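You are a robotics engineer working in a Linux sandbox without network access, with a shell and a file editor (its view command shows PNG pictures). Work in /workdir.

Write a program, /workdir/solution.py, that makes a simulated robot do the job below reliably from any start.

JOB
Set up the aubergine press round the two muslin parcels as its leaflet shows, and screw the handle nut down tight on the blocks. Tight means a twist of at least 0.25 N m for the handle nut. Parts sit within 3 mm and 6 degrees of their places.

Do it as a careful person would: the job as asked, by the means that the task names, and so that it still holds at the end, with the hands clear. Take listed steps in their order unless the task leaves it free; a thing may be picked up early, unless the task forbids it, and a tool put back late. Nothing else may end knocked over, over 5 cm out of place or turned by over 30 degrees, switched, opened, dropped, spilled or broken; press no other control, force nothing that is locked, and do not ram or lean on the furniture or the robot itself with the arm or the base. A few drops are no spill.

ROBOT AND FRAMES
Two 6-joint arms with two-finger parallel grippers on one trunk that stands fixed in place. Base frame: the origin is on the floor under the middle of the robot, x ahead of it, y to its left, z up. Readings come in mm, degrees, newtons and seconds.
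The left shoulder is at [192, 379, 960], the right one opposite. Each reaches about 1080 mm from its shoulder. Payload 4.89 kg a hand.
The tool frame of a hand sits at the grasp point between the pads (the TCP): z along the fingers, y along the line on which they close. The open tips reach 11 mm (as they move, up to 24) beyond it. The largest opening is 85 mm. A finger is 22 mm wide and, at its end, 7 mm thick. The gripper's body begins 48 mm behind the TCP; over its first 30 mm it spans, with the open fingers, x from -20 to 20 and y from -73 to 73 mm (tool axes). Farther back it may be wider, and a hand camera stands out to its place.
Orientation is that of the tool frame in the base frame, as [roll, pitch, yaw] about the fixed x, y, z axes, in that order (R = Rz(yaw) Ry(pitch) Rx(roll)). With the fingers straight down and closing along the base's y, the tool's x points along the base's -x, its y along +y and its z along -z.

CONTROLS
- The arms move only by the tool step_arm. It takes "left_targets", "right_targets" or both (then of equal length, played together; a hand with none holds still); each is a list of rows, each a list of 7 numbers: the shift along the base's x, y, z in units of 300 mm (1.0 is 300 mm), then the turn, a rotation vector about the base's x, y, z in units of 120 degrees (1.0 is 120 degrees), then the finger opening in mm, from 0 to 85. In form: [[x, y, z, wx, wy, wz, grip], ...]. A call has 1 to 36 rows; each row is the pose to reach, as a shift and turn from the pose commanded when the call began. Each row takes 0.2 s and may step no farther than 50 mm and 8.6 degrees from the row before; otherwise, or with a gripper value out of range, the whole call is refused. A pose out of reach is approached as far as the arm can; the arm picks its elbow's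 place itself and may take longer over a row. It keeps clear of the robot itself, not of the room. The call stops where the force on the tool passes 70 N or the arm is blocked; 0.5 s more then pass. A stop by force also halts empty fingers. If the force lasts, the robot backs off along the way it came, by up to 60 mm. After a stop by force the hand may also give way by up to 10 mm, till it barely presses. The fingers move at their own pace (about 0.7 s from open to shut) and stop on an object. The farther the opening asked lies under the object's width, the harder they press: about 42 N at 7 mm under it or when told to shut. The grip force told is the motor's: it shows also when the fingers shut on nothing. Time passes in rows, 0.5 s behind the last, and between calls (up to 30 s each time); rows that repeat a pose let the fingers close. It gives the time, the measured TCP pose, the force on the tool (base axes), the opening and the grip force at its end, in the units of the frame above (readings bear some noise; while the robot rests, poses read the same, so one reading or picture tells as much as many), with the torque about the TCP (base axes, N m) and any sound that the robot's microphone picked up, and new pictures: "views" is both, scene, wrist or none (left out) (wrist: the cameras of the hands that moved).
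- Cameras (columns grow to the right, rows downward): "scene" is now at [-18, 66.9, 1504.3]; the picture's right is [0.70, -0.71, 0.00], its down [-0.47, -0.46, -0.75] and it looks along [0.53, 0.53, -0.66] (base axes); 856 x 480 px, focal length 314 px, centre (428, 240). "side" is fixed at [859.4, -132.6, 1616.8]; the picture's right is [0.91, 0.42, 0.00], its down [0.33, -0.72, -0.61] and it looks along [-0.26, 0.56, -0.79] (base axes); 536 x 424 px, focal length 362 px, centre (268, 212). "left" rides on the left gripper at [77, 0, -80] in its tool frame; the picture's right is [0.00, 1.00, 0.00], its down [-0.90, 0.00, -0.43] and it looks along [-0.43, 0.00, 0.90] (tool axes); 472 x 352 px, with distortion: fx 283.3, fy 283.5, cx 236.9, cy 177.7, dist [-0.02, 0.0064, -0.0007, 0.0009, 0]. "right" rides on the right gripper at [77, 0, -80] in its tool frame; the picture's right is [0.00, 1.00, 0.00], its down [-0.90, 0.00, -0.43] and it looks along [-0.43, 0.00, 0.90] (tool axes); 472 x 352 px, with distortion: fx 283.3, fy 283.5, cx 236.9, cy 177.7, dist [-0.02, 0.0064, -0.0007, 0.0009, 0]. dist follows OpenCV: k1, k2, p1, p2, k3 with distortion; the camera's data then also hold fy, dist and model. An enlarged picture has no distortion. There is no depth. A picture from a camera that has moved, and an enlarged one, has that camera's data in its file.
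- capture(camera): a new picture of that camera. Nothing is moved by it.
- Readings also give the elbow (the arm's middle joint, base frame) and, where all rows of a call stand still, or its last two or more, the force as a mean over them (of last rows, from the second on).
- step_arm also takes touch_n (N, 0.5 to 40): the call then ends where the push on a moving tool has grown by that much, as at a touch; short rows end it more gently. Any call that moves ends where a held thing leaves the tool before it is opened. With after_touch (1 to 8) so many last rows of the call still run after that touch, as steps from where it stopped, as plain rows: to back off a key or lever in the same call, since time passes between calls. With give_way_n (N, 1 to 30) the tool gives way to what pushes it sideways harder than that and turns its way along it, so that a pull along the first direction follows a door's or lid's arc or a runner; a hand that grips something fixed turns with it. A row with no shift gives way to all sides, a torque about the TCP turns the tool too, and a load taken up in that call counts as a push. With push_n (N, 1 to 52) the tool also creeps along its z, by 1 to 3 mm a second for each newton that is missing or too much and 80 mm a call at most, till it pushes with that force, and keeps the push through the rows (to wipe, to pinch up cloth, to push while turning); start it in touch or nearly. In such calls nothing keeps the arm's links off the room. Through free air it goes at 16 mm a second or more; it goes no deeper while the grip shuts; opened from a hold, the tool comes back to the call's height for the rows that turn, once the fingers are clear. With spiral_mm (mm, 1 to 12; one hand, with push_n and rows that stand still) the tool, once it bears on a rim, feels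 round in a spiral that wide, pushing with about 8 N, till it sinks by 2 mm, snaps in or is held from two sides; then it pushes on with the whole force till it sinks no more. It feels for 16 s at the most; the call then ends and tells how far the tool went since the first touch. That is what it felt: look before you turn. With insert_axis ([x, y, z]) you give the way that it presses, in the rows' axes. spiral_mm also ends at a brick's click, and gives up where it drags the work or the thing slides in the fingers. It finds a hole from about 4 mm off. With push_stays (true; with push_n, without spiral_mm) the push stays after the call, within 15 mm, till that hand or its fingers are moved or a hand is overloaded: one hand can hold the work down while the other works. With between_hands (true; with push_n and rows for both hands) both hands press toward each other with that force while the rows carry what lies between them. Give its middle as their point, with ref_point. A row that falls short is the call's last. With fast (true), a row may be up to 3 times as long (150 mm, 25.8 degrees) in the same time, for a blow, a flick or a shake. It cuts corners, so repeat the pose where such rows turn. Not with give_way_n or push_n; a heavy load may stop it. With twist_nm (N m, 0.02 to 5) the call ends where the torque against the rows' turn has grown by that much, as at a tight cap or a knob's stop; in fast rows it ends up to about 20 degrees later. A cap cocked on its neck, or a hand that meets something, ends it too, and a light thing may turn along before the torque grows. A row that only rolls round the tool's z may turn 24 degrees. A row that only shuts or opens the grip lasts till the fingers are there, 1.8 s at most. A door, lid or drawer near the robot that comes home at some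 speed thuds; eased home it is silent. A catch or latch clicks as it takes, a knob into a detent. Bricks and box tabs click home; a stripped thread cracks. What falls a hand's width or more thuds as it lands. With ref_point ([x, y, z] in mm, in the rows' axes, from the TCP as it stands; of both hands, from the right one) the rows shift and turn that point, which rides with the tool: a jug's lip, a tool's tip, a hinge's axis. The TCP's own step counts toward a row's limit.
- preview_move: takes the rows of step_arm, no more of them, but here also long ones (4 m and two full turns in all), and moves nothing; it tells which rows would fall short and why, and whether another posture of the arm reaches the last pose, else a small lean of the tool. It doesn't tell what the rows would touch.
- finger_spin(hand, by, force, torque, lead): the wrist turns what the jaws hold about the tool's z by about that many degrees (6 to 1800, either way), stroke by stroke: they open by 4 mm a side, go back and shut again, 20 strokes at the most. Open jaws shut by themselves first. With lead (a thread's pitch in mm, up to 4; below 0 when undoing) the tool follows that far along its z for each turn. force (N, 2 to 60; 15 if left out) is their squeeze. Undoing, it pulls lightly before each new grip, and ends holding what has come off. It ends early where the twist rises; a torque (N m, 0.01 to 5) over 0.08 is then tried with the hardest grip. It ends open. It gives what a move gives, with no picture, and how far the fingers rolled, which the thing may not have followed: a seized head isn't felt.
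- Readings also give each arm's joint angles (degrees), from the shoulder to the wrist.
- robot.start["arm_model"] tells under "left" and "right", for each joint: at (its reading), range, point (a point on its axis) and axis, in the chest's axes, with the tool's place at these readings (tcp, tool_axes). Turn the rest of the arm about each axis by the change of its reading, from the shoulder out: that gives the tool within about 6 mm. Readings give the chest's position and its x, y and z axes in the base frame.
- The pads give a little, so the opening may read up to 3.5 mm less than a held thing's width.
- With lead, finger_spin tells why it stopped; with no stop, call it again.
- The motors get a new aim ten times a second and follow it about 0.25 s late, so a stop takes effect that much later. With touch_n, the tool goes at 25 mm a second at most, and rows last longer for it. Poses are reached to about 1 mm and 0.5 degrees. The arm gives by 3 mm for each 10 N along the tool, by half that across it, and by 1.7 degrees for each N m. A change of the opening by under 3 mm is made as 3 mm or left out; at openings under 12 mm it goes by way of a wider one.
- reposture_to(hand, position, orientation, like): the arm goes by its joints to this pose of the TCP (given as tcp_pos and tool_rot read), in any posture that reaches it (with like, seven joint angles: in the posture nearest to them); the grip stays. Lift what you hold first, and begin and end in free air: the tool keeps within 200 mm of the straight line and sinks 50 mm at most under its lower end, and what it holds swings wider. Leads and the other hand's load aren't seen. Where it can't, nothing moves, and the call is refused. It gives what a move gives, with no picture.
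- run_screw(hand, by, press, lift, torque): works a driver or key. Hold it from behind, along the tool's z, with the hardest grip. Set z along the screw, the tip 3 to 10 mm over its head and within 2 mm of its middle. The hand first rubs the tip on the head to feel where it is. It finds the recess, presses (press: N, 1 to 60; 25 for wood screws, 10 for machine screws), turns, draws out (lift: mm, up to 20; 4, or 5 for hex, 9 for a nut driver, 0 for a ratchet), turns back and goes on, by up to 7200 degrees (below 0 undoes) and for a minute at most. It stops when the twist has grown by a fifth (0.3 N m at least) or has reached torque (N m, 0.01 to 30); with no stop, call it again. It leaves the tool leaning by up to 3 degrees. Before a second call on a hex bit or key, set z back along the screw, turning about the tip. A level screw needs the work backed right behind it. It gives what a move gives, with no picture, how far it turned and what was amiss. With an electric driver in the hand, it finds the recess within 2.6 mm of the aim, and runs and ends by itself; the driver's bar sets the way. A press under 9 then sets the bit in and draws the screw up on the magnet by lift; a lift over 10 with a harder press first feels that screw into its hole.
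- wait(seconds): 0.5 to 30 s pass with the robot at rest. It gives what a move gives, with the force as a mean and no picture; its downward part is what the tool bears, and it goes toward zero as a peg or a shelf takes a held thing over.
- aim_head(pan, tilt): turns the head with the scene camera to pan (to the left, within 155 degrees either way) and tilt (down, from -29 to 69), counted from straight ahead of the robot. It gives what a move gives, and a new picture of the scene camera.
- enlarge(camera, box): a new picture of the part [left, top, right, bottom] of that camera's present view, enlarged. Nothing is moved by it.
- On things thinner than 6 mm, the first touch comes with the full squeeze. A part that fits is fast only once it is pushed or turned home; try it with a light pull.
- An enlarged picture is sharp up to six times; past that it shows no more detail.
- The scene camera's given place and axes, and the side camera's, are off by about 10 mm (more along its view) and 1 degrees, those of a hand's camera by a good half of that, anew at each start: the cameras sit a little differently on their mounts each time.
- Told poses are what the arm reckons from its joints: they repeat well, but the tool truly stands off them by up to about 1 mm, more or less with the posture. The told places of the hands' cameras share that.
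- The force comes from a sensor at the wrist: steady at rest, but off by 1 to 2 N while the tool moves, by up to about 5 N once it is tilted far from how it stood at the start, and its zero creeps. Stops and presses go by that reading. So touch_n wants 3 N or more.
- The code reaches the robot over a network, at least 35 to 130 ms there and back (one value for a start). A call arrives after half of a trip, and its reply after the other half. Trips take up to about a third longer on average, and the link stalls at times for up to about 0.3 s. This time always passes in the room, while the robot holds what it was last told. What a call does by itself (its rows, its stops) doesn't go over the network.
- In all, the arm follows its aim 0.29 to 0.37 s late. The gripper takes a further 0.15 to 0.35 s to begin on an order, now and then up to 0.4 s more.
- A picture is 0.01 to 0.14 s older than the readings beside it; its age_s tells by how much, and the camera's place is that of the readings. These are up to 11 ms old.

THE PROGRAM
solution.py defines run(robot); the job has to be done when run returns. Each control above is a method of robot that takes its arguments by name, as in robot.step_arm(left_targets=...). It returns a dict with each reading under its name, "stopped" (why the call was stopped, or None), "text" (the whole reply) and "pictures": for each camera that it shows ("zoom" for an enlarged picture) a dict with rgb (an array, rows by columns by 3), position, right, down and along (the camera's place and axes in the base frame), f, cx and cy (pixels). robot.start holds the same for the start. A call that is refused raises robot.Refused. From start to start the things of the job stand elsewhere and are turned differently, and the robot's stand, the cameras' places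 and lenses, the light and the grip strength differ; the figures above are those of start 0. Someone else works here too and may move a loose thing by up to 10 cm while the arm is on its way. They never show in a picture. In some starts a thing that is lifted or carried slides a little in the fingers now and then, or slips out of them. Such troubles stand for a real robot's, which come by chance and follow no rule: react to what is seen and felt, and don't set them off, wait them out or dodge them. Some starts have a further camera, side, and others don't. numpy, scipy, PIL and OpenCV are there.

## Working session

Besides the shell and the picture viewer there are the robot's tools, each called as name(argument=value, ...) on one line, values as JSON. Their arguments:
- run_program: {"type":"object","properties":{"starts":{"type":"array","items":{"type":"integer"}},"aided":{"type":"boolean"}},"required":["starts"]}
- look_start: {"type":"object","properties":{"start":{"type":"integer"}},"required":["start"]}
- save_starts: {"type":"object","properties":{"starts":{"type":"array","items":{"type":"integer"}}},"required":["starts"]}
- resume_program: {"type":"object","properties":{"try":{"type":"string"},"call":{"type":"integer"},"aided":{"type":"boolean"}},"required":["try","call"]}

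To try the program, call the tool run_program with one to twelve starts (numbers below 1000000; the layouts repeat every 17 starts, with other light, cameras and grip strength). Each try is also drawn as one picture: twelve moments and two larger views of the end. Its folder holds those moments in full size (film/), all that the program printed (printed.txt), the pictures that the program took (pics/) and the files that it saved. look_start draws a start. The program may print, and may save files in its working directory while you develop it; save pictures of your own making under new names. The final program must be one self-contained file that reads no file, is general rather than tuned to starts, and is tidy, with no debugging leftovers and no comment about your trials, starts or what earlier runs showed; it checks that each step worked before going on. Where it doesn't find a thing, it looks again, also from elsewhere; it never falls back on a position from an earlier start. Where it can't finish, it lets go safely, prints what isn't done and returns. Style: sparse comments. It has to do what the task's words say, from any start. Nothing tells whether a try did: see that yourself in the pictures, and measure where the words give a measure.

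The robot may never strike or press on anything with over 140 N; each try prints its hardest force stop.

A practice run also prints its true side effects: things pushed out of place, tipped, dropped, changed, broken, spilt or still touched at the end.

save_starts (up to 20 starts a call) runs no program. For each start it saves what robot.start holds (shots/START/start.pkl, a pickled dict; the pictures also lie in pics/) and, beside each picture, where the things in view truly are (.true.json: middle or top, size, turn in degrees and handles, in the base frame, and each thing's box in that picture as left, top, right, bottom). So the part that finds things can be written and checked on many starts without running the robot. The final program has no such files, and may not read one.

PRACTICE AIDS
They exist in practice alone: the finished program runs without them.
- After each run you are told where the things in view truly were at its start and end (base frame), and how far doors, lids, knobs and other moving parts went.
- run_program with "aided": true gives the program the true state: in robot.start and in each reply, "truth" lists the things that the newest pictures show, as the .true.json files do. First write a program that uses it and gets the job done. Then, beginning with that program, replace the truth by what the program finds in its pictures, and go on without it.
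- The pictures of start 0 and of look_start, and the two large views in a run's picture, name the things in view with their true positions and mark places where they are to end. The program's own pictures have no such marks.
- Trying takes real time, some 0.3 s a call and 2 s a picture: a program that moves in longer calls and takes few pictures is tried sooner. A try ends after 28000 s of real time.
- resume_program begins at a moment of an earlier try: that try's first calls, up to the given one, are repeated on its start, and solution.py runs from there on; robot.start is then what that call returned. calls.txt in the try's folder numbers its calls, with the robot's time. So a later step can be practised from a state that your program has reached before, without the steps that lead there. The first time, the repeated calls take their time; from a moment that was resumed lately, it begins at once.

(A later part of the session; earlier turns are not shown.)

```bash
cd /workdir && cat src/b_vision.py src/c_search.py
```

```text
# ---------------------------------------------------------------- pictures

CAMERA = shift(77, 0, -80) @ turn(y=-25.5) @ turn(z=90)
HAND_PICTURE, HAND_FOCAL = np.array([472, 352]), 283.0


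def camera_pose(picture):
    axes = np.array([picture["right"], picture["down"], picture["along"]]).T
    pose = shift(*picture["position"])
    pose[:3, :3] = Rotation.from_matrix(axes).as_matrix()
    return pose


def sample(image, pixels):
    flat = pixels.reshape(-1, pixels.shape[-2], 2).astype(np.float32)
    values = cv2.remap(image, flat, None, cv2.INTER_LINEAR, borderMode=cv2.BORDER_REPLICATE)
    return values.reshape(pixels.shape[:-1] + image.shape[2:])


class View:
    """A picture with its camera; mount is how far that sits off its told place, cast the table's colour in it."""

    def __init__(self, picture, mount=np.eye(4), opening=None, cast=(-12, 10)):
        rgb, self.cast = picture["rgb"], cast
        self.f, self.centre = picture["f"], np.array([picture["cx"], picture["cy"]]) - 0.5
        if "dist" in picture:
            ideal = np.array([[self.f, 0, self.centre[0]], [0, self.f, self.centre[1]], [0, 0, 1]])
            lens = ideal.copy()
            lens[1, 1] = picture["fy"]
            rgb = cv2.undistort(rgb, lens, np.array(picture["dist"], float), None, ideal)
        self.rgb = cv2.GaussianBlur(rgb.astype(np.float32), (0, 0), 0.7)
        self.tone = 100 * np.sqrt(self.rgb / 255)
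        self.size = np.array(rgb.shape[1::-1])
        self.told = camera_pose(picture)
        self.pose = self.told @ mount
        self.tool = self.told @ inv(CAMERA)
        self.screens = [] if opening is None else [Body(gripper(round(opening)).fingers, self.tool)]

    def project(self, points):
        local = apply(inv(self.pose), points)
        depth = np.maximum(local[..., 2], 1.0)
        return local[..., :2] / depth[..., None] * self.f + self.centre, depth

    def frames(self, points):
        pixels, _ = self.project(points)
        return ((pixels > 4) & (pixels < self.size - 5)).all(-1)

    def chroma(self, points):
        rgb = sample(self.rgb, self.project(points)[0]) + 1
        return 100 * np.log(rgb[..., ::2] / rgb[..., 1:2])

    def matches(self, points, tint):
        """From 0 to 1: how well the colours at the points agree with a tint."""
        spread = 8 + 0.004 * (tint[0] - 25) ** 2, 8
        return np.exp(-(((self.chroma(points) - self.cast - tint) / spread) ** 2).sum(-1) / 4) * self.frames(points)

    def shows(self, points, bodies=()):
        seen = self.frames(points)
        eye = self.pose[:3, 3]
        for body in [*bodies, *self.screens]:
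            rays = points - eye
            off = norm(np.cross(rays, body.middle - eye), axis=1) / norm(rays, axis=1)
            close = seen & (off < body.shape.radius)
            if close.any():
                local = inv(body.pose)
                seen[close] = ~body.shape.hides(apply(local, points[close]), apply(local, eye))
        return seen


def facing(edges, eye):
    """Which edge samples make a line for this eye, and the directions across them."""
    sight = eye - edges[:, :3]
    a, b = (edges[:, 6:9] * sight).sum(1) > 0, (edges[:, 9:12] * sight).sum(1) > 0
    across = np.cross(sight, edges[:, 3:6])
    return np.where(edges[:, 12] > 0, a != b, a | b) & (norm(across, axis=1) > 0.2 * norm(sight, axis=1)), across


def find_edges(view, body, others, window):
    """Looks across each visible edge of the body for the picture's edge.

    Gives the offsets in mm, their derivatives by the body's twist, and the contrasts.
    """
    edges = moved_edges(body.pose, body.shape.edges)
    keep, across = facing(edges, view.pose[:3, 3])
    keep[keep] = view.shows(edges[keep, :3], [body, *others])
    if not keep.any():
        return np.zeros(0), np.zeros((0, 6)), np.zeros(0)
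    points, across = edges[keep, :3], across[keep] / norm(across[keep], axis=1)[:, None]
    pixels, depth = view.project(points)
    along = view.project(points + edges[keep, 3:6])[0] - pixels
    along /= norm(along, axis=1)[:, None]
    normal = along[:, ::-1] * (-1, 1)
    scale = ((view.project(points + across)[0] - pixels) * normal).sum(1)
    reach = max(1.5, window * view.f / np.median(depth))
    steps = np.arange(-np.ceil(reach) - 1, np.ceil(reach) + 1.1, 0.5)
    comb = pixels[:, None] + steps[None, :, None] * normal[:, None]
    profile = sum(sample(view.tone, comb + k * along[:, None]) for k in (-2, 0, 2)) / 3
    slope = norm(profile[:, 2:] - profile[:, :-2], axis=2)
    left, middle, right = slope[:, :-2], slope[:, 1:-1], slope[:, 2:]
    merit = ((middle > left) & (middle >= right)) * np.sqrt(middle) * np.exp(-(steps[2:-2] / reach) ** 2)
    best = np.arange(len(points)), merit.argmax(1)
    fine = (left - right)[best] / np.minimum((left - 2 * middle + right)[best], -1e-6)
    offsets = (steps[2:-2][best[1]] + 0.25 * np.clip(fine, -1, 1)) / scale
    local = across @ body.pose[:3, :3]
    jacobian = np.c_[local, np.radians(np.cross(body.shape.edges[keep, :3], local))]
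    return offsets, jacobian, middle[best] * (merit[best] > 0)


def normal_equations(view, body, others, window):
    offsets, jacobian, contrast = find_edges(view, body, others, window)
    weights = np.clip(contrast / 4, 0, 1) ** 2 / (1 + (2.5 * offsets / window) ** 2) ** 2
    return jacobian.T * weights @ jacobian, jacobian.T * weights @ offsets


def on_level(body, spread=20.0, yaw=20.0, height=0.02):
    """How far a body may be off when it rests on a level surface, as a matrix of twists."""
    return np.kron(np.eye(2), body.pose[:3, :3].T) @ np.diag([spread, spread, height, 0.002, 0.002, yaw])


def in_fingers(body, tool, slide=3.0, swing=3.0):
    """How far a body may be off between a tool's pads, as a matrix of twists."""
    local = inv(body.pose) @ tool
    x, y, z = local[:3, :3].T
    pivot = local[:3, 3] + 15 * z
    slides = [np.r_[axis * size, 0, 0, 0] for axis, size in ((x, slide), (y, 1.0), (z, slide))]
    turns = [np.r_[np.radians(np.cross(pivot, axis)), axis] * size for axis, size in ((x, 0.2), (y, swing), (z, 0.5))]
    return np.array(slides + turns).T


def fit(body, views, freedom, others=(), windows=(3, 2, 1.5, 1, 1)):
    """Moves the body, within its freedom, until its edges lie on those in the views."""
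    start, x = body.pose, np.zeros(freedom.shape[1])
    for window in np.repeat(windows, 2):
        matrix, vector = map(sum, zip(*(normal_equations(v, body, others, window) for v in views)))
        x += np.linalg.solve(freedom.T @ matrix @ freedom + np.eye(len(x)), freedom.T @ vector - x)
        body.pose = start @ twist(freedom @ x)


def support(body, views, others=()):
    """The share of the body's visible edges that the views bear out."""
    hits = total = 0
    for view in views:
        offsets, _, contrast = find_edges(view, body, others, 2.5)
        slack = max(0.7, 0.7 * norm(body.middle - view.pose[:3, 3]) / view.f)
        hits += (np.clip(contrast / 3, 0, 1) * (abs(offsets) < slack)).sum()
        total += len(offsets)
    return hits / max(total, 30)


# ---------------------------------------------------------------- finding things

def ground(centre, half, step, z):
    axis = np.arange(-half, half + step / 2, step)
    x, y = np.meshgrid(axis + centre[0], axis + centre[1])
    return np.dstack([x, y, np.full_like(x, z)])


def overlay(image, points, weights, step):
    """For each cell of a grid, the weighted sum of the image at the points round it."""
    cells = np.round(points[:, :2] / step).astype(int)
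    half = abs(cells).max()
    kernel = np.zeros((2 * half + 1, 2 * half + 1), np.float32)
    np.add.at(kernel, (cells[:, 1] + half, cells[:, 0] + half), weights)
    return cv2.filter2D(image.astype(np.float32), -1, kernel, borderType=cv2.BORDER_CONSTANT)


def edge_field(views, grid, step):
    """The direction of the pictures' edges on a level grid, as complex numbers of twice their angle."""
    total, count = 0, 0
    for view in views:
        tone = sample(view.tone, view.project(grid)[0])
        square = ((cv2.Sobel(tone, -1, 0, 1) - 1j * cv2.Sobel(tone, -1, 1, 0)) ** 2).sum(-1) / (8 * step) ** 2
        framed = view.frames(grid)
        total, count = total + framed * square / (abs(square) + 2), count + framed
    return gaussian_filter(total / np.maximum(count, 1), 0.7)


def from_above(shape, rest):
    """The edges and the top face that a shape shows from straight above."""
    eye = 3000 * UP
    edges = moved_edges(rest, shape.edges)
    edges = edges[facing(edges, eye)[0] & ~shape.hides(apply(inv(rest), edges[:, :3]), apply(inv(rest), eye))]
    heights = np.arange(0.5, min(Body(shape, rest).heights[1], 110), 2.0)
    cells = np.stack([ground((0, 0), 90, 3, z).reshape(-1, 3) for z in heights], 1)
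    inside = Body(shape, rest).distance(cells.reshape(-1, 3)).reshape(cells.shape[:2]) < -0.2
    tops = np.c_[cells[:, 0, :2], (inside * heights).max(1)]
    return edges, tops[inside.any(1)]


def search(shape, views, centre, half, floor=TRAY, rest=np.eye(4), count=4, step=1.5):
    """The likeliest poses of a shape that rests on a level floor, by its outline and colour."""
    edges, face = from_above(shape, rest)
    levels = np.round(edges[:, 2] / 6)
    fields = {k: edge_field(views, ground(centre, half, step, floor + edges[levels == k, 2].mean()), step)
              for k in np.unique(levels) if (levels == k).mean() > 0.08}
    grid = ground(centre, half, step, floor + np.median(face[:, 2]))
    colour = sum(v.matches(grid, shape.tint) for v in views) / np.maximum(sum(v.frames(grid) for v in views), 1)
    yaws = np.arange(0, shape.period, min(9.0, 240 / shape.radius))
    scores = []
    for yaw in yaws:
        turned = moved_edges(turn(z=yaw), edges)
        along = (turned[:, 3] + 1j * turned[:, 4]) ** 2 / len(edges)
        lines = sum(overlay(part(field), turned[levels == k], part(along[levels == k]), step)
                    for k, field in fields.items() for part in (np.real, np.imag))
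        scores.append(lines * overlay(colour, apply(turn(z=yaw), face), 1 / len(face), step))
    best, which = np.max(scores, 0), np.argmax(scores, 0)
    peaks = np.argwhere((best == maximum_filter(best, 9)) & (best > 0.06))
    peaks = sorted(map(tuple, peaks), key=lambda cell: -best[cell])[:count]
    return [Body(shape, at(*grid[cell][:2], floor, yaws[which[cell]]) @ rest) for cell in peaks]


def colours(view, points):
    """Hue, saturation and value at the points' places in the view; all zero outside it."""
    pixels, _ = view.project(points)
    hsv = cv2.cvtColor(sample(view.rgb, pixels).reshape(-1, 1, 3) / 255, cv2.COLOR_RGB2HSV)
    inside = ((pixels >= 0) & (pixels <= view.size - 1)).all(-1)
    hue, saturation, value = np.moveaxis(hsv.reshape(points.shape) * inside[..., None], -1, 0)
    return wrap(hue), saturation, value


def is_red(view, points):
    hue, saturation, _ = colours(view, points)
    return (abs(hue + 5) < 15) & (saturation > 0.22)


def spot_pan(view, centre, half):
    """The middle of the best red disc of the pan's size, or None."""
    step = max(1.5, half / 250)
    grid = ground(centre, half, step, TABLE + PLATFORM)
    radius = norm(ground((0, 0), 110, step, 0), axis=2)
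    disc, ring = radius < 86, (radius > 88) & (radius < 110)
    kernel = (disc / disc.sum() - ring / ring.sum()).astype(np.float32)
    score = cv2.filter2D(is_red(view, grid).astype(np.float32), -1, kernel, borderType=cv2.BORDER_CONSTANT)
    return grid.reshape(-1, 3)[score.argmax(), :2] if score.max() > 0.5 else None


def spot_leaflet(view, pan):
    """The leaflet: a sheet, paler than what lies round it, that leans back behind the pan."""
    def rim(margin):
        points = [(x, -margin) for x in np.linspace(-195, 195, 14)]
        points += [(side * (210 + margin), s) for side in (-1, 1) for s in np.linspace(20, 280, 7)]
        return [(x, 0.5 * s, 0.866 * s) for x, s in points]
    best, found = 0.45, None
    for yaw in heading(pan) - 90 + np.arange(-42, 43, 2):
        places = apply(at(*pan, TABLE, yaw), ground((0, 260), 180, 5, 0).reshape(-1, 3))
        inner, outer = (sample(view.rgb[..., 0], view.project(places[:, None] + apply(turn(z=yaw), rim(m)))[0])
                        for m in (-8, 8))
        score = np.tanh(4 * np.log((inner + 5) / (outer + 5))).mean(1)
        if score.max() > best:
            best, found = score.max(), Body(LEAFLET, at(*places[score.argmax()], yaw))
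    return found


def sight_pan(view, near):
    """The pan as a camera that may sit askew has it, but for eighths of a turn; None if it isn't there."""
    centre = spot_pan(view, near, 190)
    if centre is None:
        return None
    tries = [pan for z in (-12, -6, 0, 6, 12) for pan in search(PAN, [view], centre, 120, TABLE + z, count=1)]
    for pan in tries:
        fit(pan, [view], np.diag([5, 5, 8, 1, 1, 2]), windows=(2, 1.5, 1, 0.8))
    pan = max(tries, key=lambda p: support(p, [view]), default=None)
    return pan if pan and support(pan, [view]) > 0.72 else None


def turn_to_spout(sightings):
    """Turns the sighted pans by eighths to the yaw that has red at the spout's place and a rib across."""
    first = heading(sightings[0][1].pose[:, 0])
    merit = np.zeros(8)
    for view, pan in sightings:
        pan.pose = pan.pose @ turn(z=45 * round(wrap(first - heading(pan.pose[:, 0])) / 45))
        for k in range(8):
            turned = Body(PAN, pan.pose @ turn(z=45 * k))
            merit[k] += is_red(view, apply(turned.pose, box(-6, 6, -99, -92, 22, 23))).mean() + 8 * support(turned, [view])
    for _, pan in sightings:
        pan.pose = pan.pose @ turn(z=45 * merit.argmax())


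def solve_mount(sightings):
    """The hand camera's mount and the pan's pose from several sightings; None if they disagree."""
    turn_to_spout(sightings)
    terms = []
    for view, pan in sightings:
        fit(pan, [view], np.diag([2, 2, 2, 0.5, 0.5, 1]), windows=(1, 0.8))
        spread = inv(normal_equations(view, pan, (), 0.8)[0]) + np.diag([0.25, 0.25, 0.25, 0.08, 0.08, 0.08]) ** 2
        terms.append((view.told, inv(view.pose) @ pan.pose, np.linalg.cholesky(inv(spread)).T))

    def errors(x):
        pose = inv(at(x[6], x[7], TABLE, x[8]))
        return np.concatenate([w @ untwist(pose @ told @ twist(x[:6]) @ seen) for told, seen, w in terms]
                              + [x[:6] / [6, 6, 6, 0.6, 0.6, 0.6]])

    x = np.r_[np.zeros(6), pan.pose[:2, 3], heading(pan.pose[:, 0])]
    x = least_squares(errors, least_squares(errors, x).x, loss="cauchy", f_scale=2).x
    solve_mount.e = errors(x)
    if abs(errors(x)).max() > 8:
        return None
    return twist(x[:6]), at(x[6], x[7], TABLE, x[8])


def table_colour(sightings):
    ring = np.vstack([prism(arc(radius), 0, 0) for radius in (100, 110, 120)])
    return np.median(np.vstack([v.chroma(apply(p.pose, ring))[v.shows(apply(p.pose, ring), [p])]
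                                for v, p in sightings]), axis=0)
```

```bash
cd /workdir && cat src/d_arm.py src/e_grasps.py
```

```text
# ---------------------------------------------------------------- arms

UPPER_ARM, FOREARM, WRIST_SIDE, WRIST_LINK, HAND_LENGTH = 425.0, 392.0, 134.0, 100.0, 242.0
Posture = namedtuple("Posture", "swing bend roll wrist forearm")


def spin_and_tilt(pose):
    """Splits a tool's orientation into a spin about the vertical and a tilt from it."""
    axis = np.cross(-UP, pose[:3, 2])
    tilt = axis / max(norm(axis), 1e-9) * np.degrees(np.arctan2(norm(axis), -pose[2, 2]))
    return heading((turn(*-tilt) @ pose @ DOWN)[:, 0]), tilt


class Arm:
    def __init__(self, robot, name):
        self.robot, self.name = robot, name
        self.side = 1 if name == "left" else -1
        self.shoulder = np.add(robot.start["chest position"], robot.start["arm_model"][name]["point"][0])
        self.mount, self.cast, self.calibrated = np.eye(4), (-12, 10), False
        self.load, self.offset = None, np.zeros(3)
        self.read(robot.start)
        self.opening = min(85.0, self.width)

    def read(self, reply):
        self.pose = shift(*(self.offset + reply[self.name + "_tcp_pos"]))
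        self.pose[:3, :3] = Rotation.from_euler("xyz", reply[self.name + "_tool_rot"], degrees=True).as_matrix()
        self.force = np.array(reply[self.name + "_force"])
        self.torque = np.array(reply[self.name + "_torque"])
        self.width = reply[self.name + "_gripper_width"]
        self.squeeze = reply[self.name + "_gripper_force"]
        self.stopped = reply["stopped"]

    def posture(self, pose, bend=20.0):
        """The elbow-up posture for a tool pose, or None if it is out of reach."""
        along = pose[:3, 2]
        wrist = pose[:3, 3] - HAND_LENGTH * along
        out = wrist - self.shoulder
        if norm(out[:2]) < 330:
            return None
        swing = np.radians(heading(out)) + self.side * np.arcsin(WRIST_SIDE / norm(out[:2]))
        ahead, beside = np.array([np.cos(swing), np.sin(swing), 0]), np.array([-np.sin(swing), np.cos(swing), 0])
        link = np.cross(along, beside)
        link /= norm(link)
        span = np.hypot((out - WRIST_LINK * link) @ ahead, (out - WRIST_LINK * link)[2])
        cosine = (span ** 2 - UPPER_ARM ** 2 - FOREARM ** 2) / (2 * UPPER_ARM * FOREARM)
        roll = np.degrees(np.arctan2(np.cross(pose[:3, 0], link) @ along, -link @ pose[:3, 0]))
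        if not -0.85 < cosine < np.cos(np.radians(bend)) or abs(roll) > 185 - bend:
            return None
        joint = wrist - WRIST_LINK * link
        return Posture(np.degrees(swing), np.degrees(np.arccos(cosine)), roll,
                       wrist, joint + self.side * 127 * beside)

    def between(self, a, b, length=45.0, angle=8.0):
        """Poses from a to b, turning the way that the wrist's range allows."""
        (spin_a, tilt_a), (spin_b, tilt_b) = spin_and_tilt(a), spin_and_tilt(b)
        spin = wrap(spin_b - spin_a)
        ends = [self.posture(pose, 5.0) for pose in (a, b)]
        if all(ends):
            rough = ends[1].swing - ends[1].roll - ends[0].swing + ends[0].roll
            spin = rough + wrap(spin - rough)
        count = max(1, int(np.ceil(max(norm(b[:3, 3] - a[:3, 3]) / length,
                                       np.hypot(spin, norm(tilt_b - tilt_a)) / angle))))
        return [shift(*(a[:3, 3] + t * (b - a)[:3, 3])) @ turn(*(tilt_a + t * (tilt_b - tilt_a)))
                @ turn(z=spin_a + t * spin) @ DOWN for t in np.arange(1, count + 1) / count]

    def play(self, poses, opening=None, **options):
        """Runs through the poses, a row each, until the end or a stop."""
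        self.opening = self.opening if opening is None else float(np.clip(opening, 0, 85))
        poses = list(poses)
        while poses:
            rows = []
            for pose in poses[:36]:
                rotation = Rotation.from_matrix(pose[:3, :3] @ self.pose[:3, :3].T).as_rotvec(degrees=True)
                if rows and norm(rotation) > 170:
                    break
                rows.append([*(pose - self.pose)[:3, 3] / 300, *rotation / 120, self.opening])
            del poses[:len(rows)]
            self.read(self.robot.step_arm(**{self.name + "_targets": rows}, **options))
            if self.stopped:
                return False
        return True

    def move(self, *targets, opening=None, length=45.0, rest=1, **options):
        poses = [self.pose]
        for target in targets:
            poses += self.between(poses[-1], target, length)
        return self.play(poses[1:] + poses[-1:] * rest, opening, **options)

    def lower(self, target, slow=8.0, touch=7.0):
        """Goes to the target, its last stretch slowly, and stops at a touch."""
        near = raised(target, slow)
        poses = self.between(self.pose, near, 5.0, 2.0) if self.pose[2, 3] > near[2, 3] else [self.pose]
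        return self.play(poses + self.between(poses[-1], target, 1.8, 1.0) + [target], touch_n=touch)

    def roll(self, angle, step=22.5, **options):
        """Turns the tool about its own axis; clockwise is positive for a hand that points down."""
        count = int(np.ceil(abs(angle) / step))
        rows = [[0, 0, 0, *self.pose[:3, 2] * angle * (k + 1) / count / 120, self.opening] for k in range(count)]
        self.read(self.robot.step_arm(**{self.name + "_targets": rows}, **options))
        return not self.stopped

    def grip(self, opening):
        self.play([self.pose] * 3, opening)

    @property
    def held(self):
        return Body(self.load.shape, self.pose @ self.load.pose)

    def look(self, points=None):
        """A view from the hand's camera, enlarged to fit the points."""
        if points is None:
            picture = self.robot.capture(camera=self.name)["pictures"][self.name]
        else:
            local = apply(inv(self.pose @ CAMERA @ self.mount), points)
            pixels = local[:, :2] / np.maximum(local[:, 2:], 1) * HAND_FOCAL + HAND_PICTURE / 2
            low, high = np.clip(pixels.min(0) - 12, 0, HAND_PICTURE), np.clip(pixels.max(0) + 12, 0, HAND_PICTURE)
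            half = HAND_PICTURE / 2 * np.clip(((high - low) / HAND_PICTURE).max(), 0.22, 0.98)
            middle = np.clip((low + high) / 2, half, HAND_PICTURE - half)
            picture = self.robot.enlarge(camera=self.name, box=np.r_[middle - half, middle + half].tolist())["pictures"]["zoom"]
        view = View(picture, self.mount, self.width, self.cast)
        self.offset += (view.tool - self.pose)[:3, 3]
        self.pose = view.tool
        return view

    def clearance(self, pose, obstacles, opening=None, limit=30.0):
        """The free space round the hand and the wrist; negative where they would hit or fall short."""
        posture = self.posture(pose, 12.0)
        if posture is None:
            return -100.0
        hand = Body(gripper(round(self.opening if opening is None else opening)), pose)
        joints = np.array([posture.wrist, posture.forearm, (posture.wrist + posture.forearm) / 2])
        gaps = [limit, apply(pose, hand.shape.corners)[:, 2].min() - TABLE, joints[:, 2].min() - 70 - TABLE]
        for body in obstacles:
            gaps += [hand.gap(body, limit), body.distance(joints).min() - 70]
        return min(gaps)

    def viewpoints(self, target, distance, obstacles, aim=(0, 0)):
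        """All free tool poses that have the target at that distance, aim degrees off the picture's middle."""
        poses = []
        for yaw, pitch in product(range(0, 360, 20), (-40, -25, -10, 5, 20, 35)):
            attitude = turn(z=yaw) @ turn(y=pitch) @ DOWN
            sight = apply(attitude @ CAMERA @ turn(*aim), (0, 0, distance))
            pose = shift(*(target - sight)) @ attitude
            high = apply(pose, gripper(85).corners)[:, 2].min() > TABLE + 135
            if high and self.posture(pose, 28.0) and self.clearance(pose, obstacles, 85) >= 25:
                poses.append(pose)
        return poses

    def route(self, target, obstacles):
        """Waypoints of a free way to the target: up, across and down."""
        def room(pose):
            gap = self.clearance(pose, obstacles, limit=16.0)
            if self.load is not None:
                gap = min([gap] + [Body(self.load.shape, pose @ self.load.pose).gap(b, 16.0) for b in obstacles])
            return gap
        needed = min(15.0, room(self.pose) - 1, room(target) - 1)
        top = max(self.pose[2, 3], target[2, 3])
        for height, pull in product((None, top, top + 40, top + 90, top + 160), (0.0, 0.08, 0.2)):
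            ways = [] if height is None else [raised(p, height - p[2, 3]) for p in (self.pose, target)]
            ends = ways or [self.pose, target]
            if pull:
                across = self.between(*ends, length=20.0, angle=4.0)
                inward = [across[len(across) * k // 4] for k in (1, 2, 3)]
                ways[1:1] = [shift(*pull * (self.shoulder - p[:3, 3])[:2]) @ p for p in inward]
            stops = [self.pose, *ways, target]
            if all(room(p) >= needed for a, b in zip(stops, stops[1:]) for p in self.between(a, b, 18.0, 8.0)):
                return stops[1:]
        raise Trouble(f"the {self.name} arm has no free way")

    def travel(self, target, obstacles, opening=None):
        self.move(*self.route(target, obstacles), opening=opening, rest=2)
        if self.stopped or norm((self.pose - target)[:3, 3]) > 6:
            raise Trouble(f"the {self.name} arm didn't arrive ({self.stopped})")


# ---------------------------------------------------------------- grasps

Grasp = namedtuple("Grasp", "pose width cost")
Plan = namedtuple("Plan", "cost arm grasp opening goal")


def pinches(tips, yaw, tilt, width, cost=0.0):
    """Both ways round to have the fingertips at a point of a part, closing along its y turned by yaw."""
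    pose = shift(*tips) @ turn(z=yaw) @ turn(y=tilt) @ DOWN @ shift(z=-tip_reach(width))
    return [Grasp(pose @ turn(z=roll), width, cost + abs(tilt) / 10) for roll in (0, 180)]


def grasps_for(shape):
    """A positive tilt leans the hand toward the x that goes with the closing direction."""
    grasps = []
    if shape is STAVE:
        for tilt in (0, 10, -10, 20, -20, 30, -30, 38, -38):
            grasps += pinches((-13 * np.tan(np.radians(tilt)), 0, 83), 0, tilt, 12)
    elif shape is PARCEL:
        for side, (offset, tilt) in product((-1, 1), ((19, 12), (18, 20), (17.5, 30))):
            grasps += pinches((side * offset, 25.3, 32), 0, side * tilt, 35.2)
    elif shape is HOOP:
        for yaw, tilt in product(range(0, 360, 15), (0, 10, -10)):
            grasps += pinches(apply(turn(z=yaw), (0, 59, 9 + abs(tilt) / 5)), yaw, tilt, 16, abs(tilt) / 5)
    elif shape is BOARD:
        for tilt in (0, 7, -7, 14, -14):
            grasps += pinches((0, 24.6, 22.5 + abs(tilt) / 10), 90, tilt, 12.4, abs(tilt) / 5)
    elif shape is BLOCK:
        for offset, tilt in product((-4, 4), (0, 10, -10, 20, -20)):
            grasps += pinches((offset, 0, 14), 0, tilt, 72)
        for side, tilt in product((-1, 1), (0, 12, 24, -12)):
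            grasps += pinches((0, side * 21, 14), 90, side * tilt, 20, 1.0)
    elif shape is NUT:
        grasps += pinches((0, 0, 13), 0, 0, 28)
    return grasps


GRASPS = {shape: grasps_for(shape) for shape in (STAVE, PARCEL, HOOP, BOARD, BLOCK, NUT)}


def strain(arm, pose, rise):
    """A cost for a pose near the arm's limits; None if it, or the pose above it, is out of reach."""
    postures = [arm.posture(p, 16.0) for p in (pose, raised(pose, rise))]
    if all(postures):
        return max(0, 40 - min(p.bend for p in postures)) / 8 + max(0, abs(postures[0].roll) - 110) / 40


def plans(arms, body, goals, obstacles):
    """The ways for one arm to take a part and set it at one of the goals, cheapest first."""
    rough = []
    for arm, grasp in product(arms, GRASPS[body.shape]):
        taking = strain(arm, body.pose @ grasp.pose, 70)
        for goal in goals if taking is not None else ():
            setting = strain(arm, goal @ grasp.pose, TABLE + 125 - min(goal[2, 3], TABLE + 110))
            if setting is not None:
                rough.append((grasp.cost + taking + setting, arm, grasp, goal))
    found = []
    for cost, arm, grasp, goal in sorted(rough, key=lambda option: option[0]):
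        if found and cost > min(plan.cost for plan in found):
            break
        setting = arm.clearance(goal @ grasp.pose, obstacles, min(85, grasp.width + 4), 6.0)
        if setting < 0:
            continue
        for play in (16, 12, 7):
            opening = min(85, grasp.width + play)
            taking = arm.clearance(body.pose @ grasp.pose, obstacles, opening, 6.0)
            if taking > 2:
                found.append(Plan(cost + (12 - taking - setting + 16 - play) / 4, arm, grasp, opening, goal))
                break
    return sorted(found, key=lambda plan: plan.cost)


def steps():
    """The leaflet's steps: a shape and its places in the pan's frame, the first one being as good as any."""
    def either_way(pose):
        return [pose, pose @ turn(z=180)]
    order = [(PARCEL, [turn(z=yaw) @ shift(0, 0.3, PLATFORM)]) for yaw in (0, 180)]
    order += [(STAVE, either_way(turn(z=yaw) @ at(SLOT_RADIUS, 0, SLOT_FLOOR, 90))) for yaw in range(0, 360, 45)]
    order += [(HOOP, [at(0, 0, 103.5, yaw) for yaw in range(0, 360, 15)])]
    order += [(BOARD, [at(0, 0, 77.5, yaw)]) for yaw in (0, 180)]
    order += [(BLOCK, either_way(shift(x, 0, 99.5))) for x in (-SEAT_OFFSET, SEAT_OFFSET)]
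    return order + [(NUT, [at(0, 0, SPINDLE_TOP, yaw) for yaw in range(0, 360, 15)])]
```

```bash
cd /workdir && cat src/f_job.py; cat dev/rec.py dev/build.sh dev/x2.py dev/x3.py dev/x5.py dev/mv.py
```

```text
# ---------------------------------------------------------------- the job

KIT = {STAVE: 8, HOOP: 1, PARCEL: 2, BOARD: 2, BLOCK: 2, NUT: 1}


class Job:
    def __init__(self, robot):
        self.robot = robot
        self.arms = [Arm(robot, name) for name in HANDS]
        self.pan = self.leaflet = None
        self.loose, self.built = [], []

    def bodies(self, *without):
        return [b for b in (self.pan, self.leaflet, *self.loose, *self.built) if b is not None and b not in without]

    @property
    def ready(self):
        return [arm for arm in self.arms if arm.calibrated]

    def park(self, arm):
        """Draws an arm back toward its shoulder, on its own side of the pan."""
        bearing = np.clip(heading(self.pan.middle - arm.shoulder) + 32 * arm.side, -25, 25)
        place = shift(*arm.shoulder[:2]) @ turn(z=bearing) @ shift(470, 0, 1080)
        if norm((place - arm.pose)[:3, 3]) > 60:
            arm.travel(place @ DOWN, self.bodies())

    def employ(self, arm):
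        for other in self.arms:
            if other is not arm:
                self.park(other)

    def find_press(self):
        view = View(self.robot.start["pictures"]["scene"])
        centre = spot_pan(view, (750, 0), 750)
        self.pan = Body(PAN, at(*centre, TABLE))
        self.leaflet = spot_leaflet(view, centre)

    def calibrate(self, arm):
        """Finds the camera's mount and the pan from six views of it."""
        plan = [(250, (0, 0)), (330, (10, 22)), (330, (10, -22)), (250, (0, 0)), (380, (-14, 0)), (300, (14, 0))]
        poses = []
        for distance, aim in plan:
            options = arm.viewpoints(self.pan.pose[:3, 3] + 25 * UP, distance, self.bodies(), aim)
            options = [p for p in options if (p @ CAMERA)[2, 2] < -0.72]
            if options:
                poses.append(max(options, key=lambda p: -0.01 * lean(p) + min(
                    [2.0] + [norm(p[:3, :3] - q[:3, :3]) for q in poses])))
        if len(poses) < 5:
            return
        self.employ(arm)
        sightings = []
        for pose in 2 * sorted(poses, key=lambda p: arm.posture(p).roll):
            arm.travel(pose, self.bodies(), opening=85)
            view = arm.look(apply(self.pan.pose, prism(arc(115), 0, 30)))
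            pan = sight_pan(view, self.pan.pose[:2, 3])
            if pan is None:
                continue
            self.pan.pose = at(*pan.pose[:2, 3], TABLE)
            sightings = [*sightings, (view, pan)][-len(poses):]
            result = solve_mount(sightings) if len(sightings) == len(poses) else None
            if result is not None:
                (arm.mount, self.pan.pose), arm.cast, arm.calibrated = result, table_colour(sightings), True
                return

    def survey(self, side):
        frame = at(*self.pan.pose[:2, 3], TABLE, heading(self.leaflet.pose[:, 0]))
        target = apply(frame, (side * 265, 30, 50))
        arm = min(self.ready, key=lambda a: norm(a.shoulder - target))
        self.employ(arm)
        views = []
        for x, y in ((170, -130), (370, -60), (270, 110)):
            eye, roll = apply(frame, (side * x, y, 0)), arm.posture(arm.pose, 5).roll
            arm.travel(min(arm.viewpoints(target, 400, self.bodies(), (8, 0)),
                           key=lambda p: norm((p @ CAMERA)[:2, 3] - eye[:2]) + 0.4 * abs(arm.posture(p).roll - roll)),
                       self.bodies(), opening=85)
            views.append(arm.look())
        for shape in (STAVE, HOOP) if side < 0 else (PARCEL, BOARD, BLOCK, NUT):
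            found = search(shape, views, target, 280, count=KIT[shape])
            for body in found:
                fit(body, views, on_level(body, 3, 5, 3 if shape is STAVE else 0.02), windows=(3, 2, 1.5))
                body.pose[2, 3] = TRAY if body.pose[2, 3] > TRAY - 2.7 else TABLE
            self.loose += found

    def seek(self, shape, near):
        """Looks for a part round the place where it was last."""
        target = np.r_[near[:2], TABLE + 40]
        arm = min(self.ready, key=lambda a: norm(a.shoulder - target))
        self.employ(arm)
        views = []
        for offset in ((-110, 70), (-30, -110)):
            roll = arm.posture(arm.pose, 5).roll
            arm.travel(min(arm.viewpoints(target, 340, self.bodies(), (8, 0)),
                           key=lambda p: norm((p @ CAMERA)[:2, 3] - target[:2] - offset) + 0.4 * abs(arm.posture(p).roll - roll)),
                       self.bodies(), opening=85)
            views.append(arm.look())
        for body in search(shape, views, target, 200, count=10):
            fit(body, views, on_level(body, 3, 5, 3), windows=(3, 2, 1.5))
            log("seek", body, support(body, views))
            if support(body, views) > 0.5 and all(body.gap(other) > -2 for other in self.bodies(self.leaflet)):
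                body.pose[2, 3] = TRAY if body.pose[2, 3] > TRAY - 2.7 else TABLE
                self.loose.append(body)
                return

    def move_press(self, pose):
        for body in self.built:
            body.pose = pose @ inv(self.pan.pose) @ body.pose
        self.pan.pose = pose

    def take(self, body, plan):
        arm, others = plan.arm, self.bodies(body, self.leaflet)
        self.employ(arm)
        arm.travel(raised(body.pose @ plan.grasp.pose, 70), self.bodies(), plan.opening)
        view = arm.look(apply(body.pose, body.shape.corners))
        before = body.pose
        fit(body, [view], on_level(body, 3, 5), others)
        log("look", body, untwist(inv(before) @ body.pose), support(body, [view], others), view=view, bodies=[body])
        self.loose.remove(body)
        if support(body, [view], others) < 0.45:
            raise Lost(body)
        target = body.pose @ plan.grasp.pose
        if body.shape is BOARD:
            arm.lower(raised(target, -2.5), slow=6, touch=3)
            log("touch", untwist(inv(target) @ arm.pose), arm.force, arm.stopped)
            arm.move(raised(arm.pose, 0.7 + 0.3 * max(arm.force[2], 0)))
        else:
            arm.lower(target, slow=4)
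        log("down", untwist(inv(target) @ arm.pose), arm.force, arm.stopped)
        if arm.pose[2, 3] < target[2, 3] + 3:
            arm.grip(plan.grasp.width - 8)
        log("grip", arm.width, arm.squeeze, arm.force, untwist(inv(target) @ arm.pose))
        if arm.squeeze < 5 or abs(arm.width + 1 - plan.grasp.width) > 3:
            arm.grip(plan.opening)
            arm.move(raised(arm.pose, 70), length=20)
            raise Lost(body)
        arm.load = Body(body.shape, inv(arm.pose) @ body.pose)
        arm.move(raised(arm.pose, 20), raised(arm.pose, 50), length=15)
        self.check_hold(arm)

    def check_hold(self, arm, view=None):
        held = arm.held
        view = view or arm.look(apply(held.pose, held.shape.corners))
        held = arm.held
        before = held.pose
        fit(held, [view], in_fingers(held, arm.pose), windows=(2, 1.5, 1, 0.8))
        log("hold", untwist(inv(before) @ held.pose), support(held, [view]), arm.width, arm.force, arm.torque, view=view, bodies=[held])
        arm.load.pose = inv(arm.pose) @ held.pose

    def check_press(self, arm, view):
        pan = Body(PAN, self.pan.pose)
        others = self.built + ([arm.held] if arm.load else [])
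        fit(pan, [view], on_level(pan, 2, 1), others, (2, 1.5, 1, 0.8))
        log("pan", untwist(inv(self.pan.pose) @ pan.pose), support(pan, [view], others), view=view, bodies=[pan] + others)
        self.move_press(pan.pose)

    def put(self, plan):
        arm, shape = plan.arm, plan.arm.load.shape
        place = inv(self.pan.pose) @ plan.goal

        def target():
            return self.pan.pose @ place @ inv(arm.load.pose)
        arm.travel(raised(target(), 30), self.bodies())
        view = arm.look(apply(self.pan.pose, prism(arc(100), 0, 110)))
        self.check_hold(arm, view)
        self.check_press(arm, view)
        goal = target()
        arm.lower(raised(goal, -1.5), slow=20 if shape is STAVE else 8)
        log("set", untwist(inv(goal) @ arm.pose), arm.force, arm.torque, arm.stopped)
        if arm.pose[2, 3] - goal[2, 3] > 5 and shape in (STAVE, HOOP):
            r = self.robot.step_arm(**{arm.name + "_targets": [[0] * 6 + [arm.opening]] * 2}, push_n=8, spiral_mm=3, insert_axis=[0, 0, -1])
            arm.read(r)
            log("spiral", untwist(inv(goal) @ arm.pose), r["text"][:400])
        body = arm.held
        arm.grip(plan.grasp.width + 6)
        arm.load = None
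        self.built.append(body)
        arm.move(raised(arm.pose, 25), raised(arm.pose, 70), length=20)
        view = arm.look(apply(body.pose, body.shape.corners))
        self.check_press(arm, view)
        others = self.bodies(body, self.leaflet)
        if shape is HOOP:
            body.pose = raised(self.pan.pose @ place, -7.5)
        fit(body, [view], on_level(body, 3, 5, 3), others)
        log("placed", untwist(inv(self.pan.pose @ place) @ body.pose), support(body, [view], others), view=view, bodies=[body])

    def step(self, shape, places):
        for _ in range(3):
            goals = [self.pan.pose @ place for place in places]
            options = [(plan, body) for body in self.loose if body.shape is shape
                       for plan in plans(self.ready, body, goals, self.bodies(body))[:1]]
            plan, body = min(options, key=lambda option: option[0].cost)
            log("plan", body, plan.arm.name, lean(plan.grasp.pose), plan.opening, plan.cost)
            try:
                self.take(body, plan)
                return self.put(plan)
            except Lost as lost:
                self.seek(shape, lost.body.middle)


import pickle, time as _time
from PIL import Image
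class Rec:
    """Dev wrapper: records pictures."""
    def __init__(s,r): s.r=r; s.start=r.start; s.pics=[]; s.tag=''; s.last=r.start; s.n=0; s.logs=[]; s.k=0; s.calls=[]
    def __getattr__(s,k):
        f=getattr(s.r,k)
        def g(**kw):
            s.n+=1
            o=f(**kw)
            if 'left_tcp_pos' in o: s.last=o
            s.calls.append((s.n,k,kw,{a:b for a,b in o.items() if a not in('pictures','truth')}))
            if o.get('truth'): s.truth=o['truth']
            if k not in('capture','enlarge'):
                snd=[l for l in o['text'].split('\n') if 'sound' in l.lower() or 'heard' in l.lower()]
                if snd: print('   ~',s.n,*snd)
            else:
                c=kw['camera']; s.pics.append(dict(pic=list(o['pictures'].values())[0],cam=c,tag=s.tag,n=s.n,truth=o.get('truth'),w=s.last.get(c+'_gripper_width')))
            return o
        return g
    def save(s,**extra):
        pickle.dump(dict(pics=s.pics,logs=s.logs,calls=s.calls,**extra),open('rec.pkl','wb'))
np.set_printoptions(precision=2,suppress=True,linewidth=200)
def pl(b): return '%s(%.1f,%.1f,%.1f|%.1f lean %.1f)'%(b.shape.name,*b.middle,heading(b.pose[:,0]),lean(b.pose))
SH={s.name:s for s in (PAN,LEAFLET,STAVE,HOOP,PARCEL,BOARD,BLOCK,NUT)}
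def pk(b): return b and (b.shape.name,b.pose.copy())
def unpk(t): return t and Body(SH[t[0]],t[1])
def draw(v,bodies,k=1,col=(0,255,0)):
    im=cv2.resize(v.rgb.astype(np.uint8),None,fx=k,fy=k,interpolation=cv2.INTER_CUBIC)
    for b in bodies:
        e=moved_edges(b.pose,b.shape.edges); e=e[facing(e,v.pose[:3,3])[0]]
        e=e[v.shows(e[:,:3],[o for o in bodies if o.shape is not LEAFLET])]
        for u in (v.project(e[:,:3])[0]+.5)*k-.5: cv2.circle(im,(int(u[0]*16),int(u[1]*16)),9,col,-1,cv2.LINE_AA,4)
    return im
REC=None
def log(tag,*a,view=None,bodies=()):
    o=[pl(x) if isinstance(x,Body) else '%.2f'%x if isinstance(x,(float,np.floating)) else x for x in a]
    with open('log.txt','a') as f: print('%4d %4.0fs'%(REC.n,REC.last['time']),tag,*o,file=f)
    if view is not None:
        REC.logs.append(dict(tag=tag,n=REC.n,pic=len(REC.pics)-1,bodies=[pk(b) for b in bodies]))
        Image.fromarray(draw(view,bodies)).save('v%04d_%s.jpg'%(REC.n,tag.split()[0]),quality=92)
def checkpoint(J,k):
    st={a:getattr(J,a) for a in J.__dict__ if a not in('robot','arms','pan','leaflet','loose','built','views')}
    pickle.dump(dict(k=k,n=REC.n,start={x:REC.start[x] for x in REC.start if x!='truth'},pan=pk(J.pan),leaflet=pk(J.leaflet),loose=[pk(b) for b in J.loose],built=[pk(b) for b in J.built],
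        arms=[(a.mount,a.cast,a.calibrated,a.opening) for a in J.arms],st=st),open('ck%02d.pkl'%k,'wb'))
    log('=== checkpoint',k)
def restore(robot,path):
    global REC
    D=pickle.load(open(path,'rb')); now=robot.start
    REC=Rec(robot); REC.start=D['start']; REC.n=D['n']; J=Job(REC); REC.last=D['start']
    J.pan,J.leaflet=unpk(D['pan']),unpk(D['leaflet']); J.loose=[unpk(b) for b in D['loose']]; J.built=[unpk(b) for b in D['built']]
    J.__dict__.update(D['st'])
    r=REC.wait(seconds=0.5)
    for a,t in zip(J.arms,D['arms']): a.mount,a.cast,a.calibrated,a.opening=t; a.read(r)
    return J,D['k']
#!/bin/bash
# build.sh [extra test file]
cd /workdir; cat src/[a-y]_*.py > dev/sol.py; cat dev/sol.py $1 > solution.py
def run(robot):
    global REC
    REC=Rec(robot); J=Job(REC)
    try:
        J.find_press()
        for arm in J.arms:
            J.calibrate(arm); log('cal',arm.name,arm.calibrated,untwist(arm.mount),J.pan)
        J.survey(-1); J.survey(1)
        for b in J.loose: log('found',b)
        for k,(shape,places) in enumerate(steps()[:5]):
            checkpoint(J,k)
            J.step(shape,places)
        checkpoint(J,k+1)
    finally:
        REC.save(arms={a.name:(a.mount,a.cast) for a in J.arms})
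def run(robot):
    J,k0=restore(robot,'/workdir/runs/009_start11/ck01.pkl')
    try:
        for k,(shape,places) in list(enumerate(steps()))[k0:15]:
            checkpoint(J,k)
            J.step(shape,places)
        checkpoint(J,k+1)
    finally:
        REC.save(arms={a.name:(a.mount,a.cast) for a in J.arms})
def run(robot):
    J,k0=restore(robot,'/workdir/runs/011_start11/ck16.pkl')
    try:
        arm=J.arms[1]; axis=arm.pose[:2,3].copy(); axis=np.array([754.6,-6.6])
        z0=arm.pose[2,3]-132.06
        def rep(tag): log(tag,'z %.2f'%(arm.pose[2,3]-z0),arm.pose[:2,3]-axis,'roll %.1f'%arm.posture(arm.pose,1).roll,arm.force,arm.torque,arm.width,arm.squeeze,arm.stopped)
        def up(): return at(*axis,arm.pose[2,3],spin_and_tilt(arm.pose)[0])@DOWN
        tight=False
        for k in range(16):
            p=up()
            if arm.pose[2,3]-z0>125.8:
                arm.roll(180,push_n=5,twist_nm=0.15); rep('turn')
            else:
                for j in range(6):
                    p=up()
                    arm.roll(30,5,push_n=5,twist_nm=0.15); rep('slow')
                    if arm.stopped or arm.torque[2]>.15: tight=True; break
            if tight: break
            z=up()
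            arm.grip(42)
            arm.move(raised(z,25),rest=0)
            arm.roll(-180)
            arm.move(z@turn(z=180),length=13); arm.grip(20); rep('grip')
        print(REC.last['text'])
        checkpoint(J,17)
        for j in range(12):
            p=arm.pose
            arm.play([p@turn(z=1.5*i) for i in (1,2,2,2)]); rep('step')
            if arm.torque[2]>.5: break
        arm.grip(42); rep('open'); arm.move(raised(arm.pose,70))
        v=arm.look(apply(J.pan.pose,prism(arc(100),0,110))); J.check_press(arm,v)
    finally:
        REC.save(arms={a.name:(a.mount,a.cast) for a in J.arms})
import sys,glob;sys.path.insert(0,'/workdir/dev')
from mont import *
d=glob.glob('/workdir/runs/'+sys.argv[1]+'*')[0]; a,b=int(sys.argv[2]),int(sys.argv[3]); pat=sys.argv[4] if len(sys.argv)>4 else ''
F=[f for f in sorted(glob.glob(d+'/v*.jpg')) if a<=int(f.split('/v')[-1][:4])<=b and any(p in f.split('/')[-1] for p in pat.split(','))]
ims=[]
for f in F:
    im=np.array(Image.open(f)); cv2.putText(im,f.split('/')[-1][1:-4],(4,16),0,.55,(255,255,0),2); ims.append(im)
mont(ims,min(len(ims),3 if len(ims)<=9 else 4))
```

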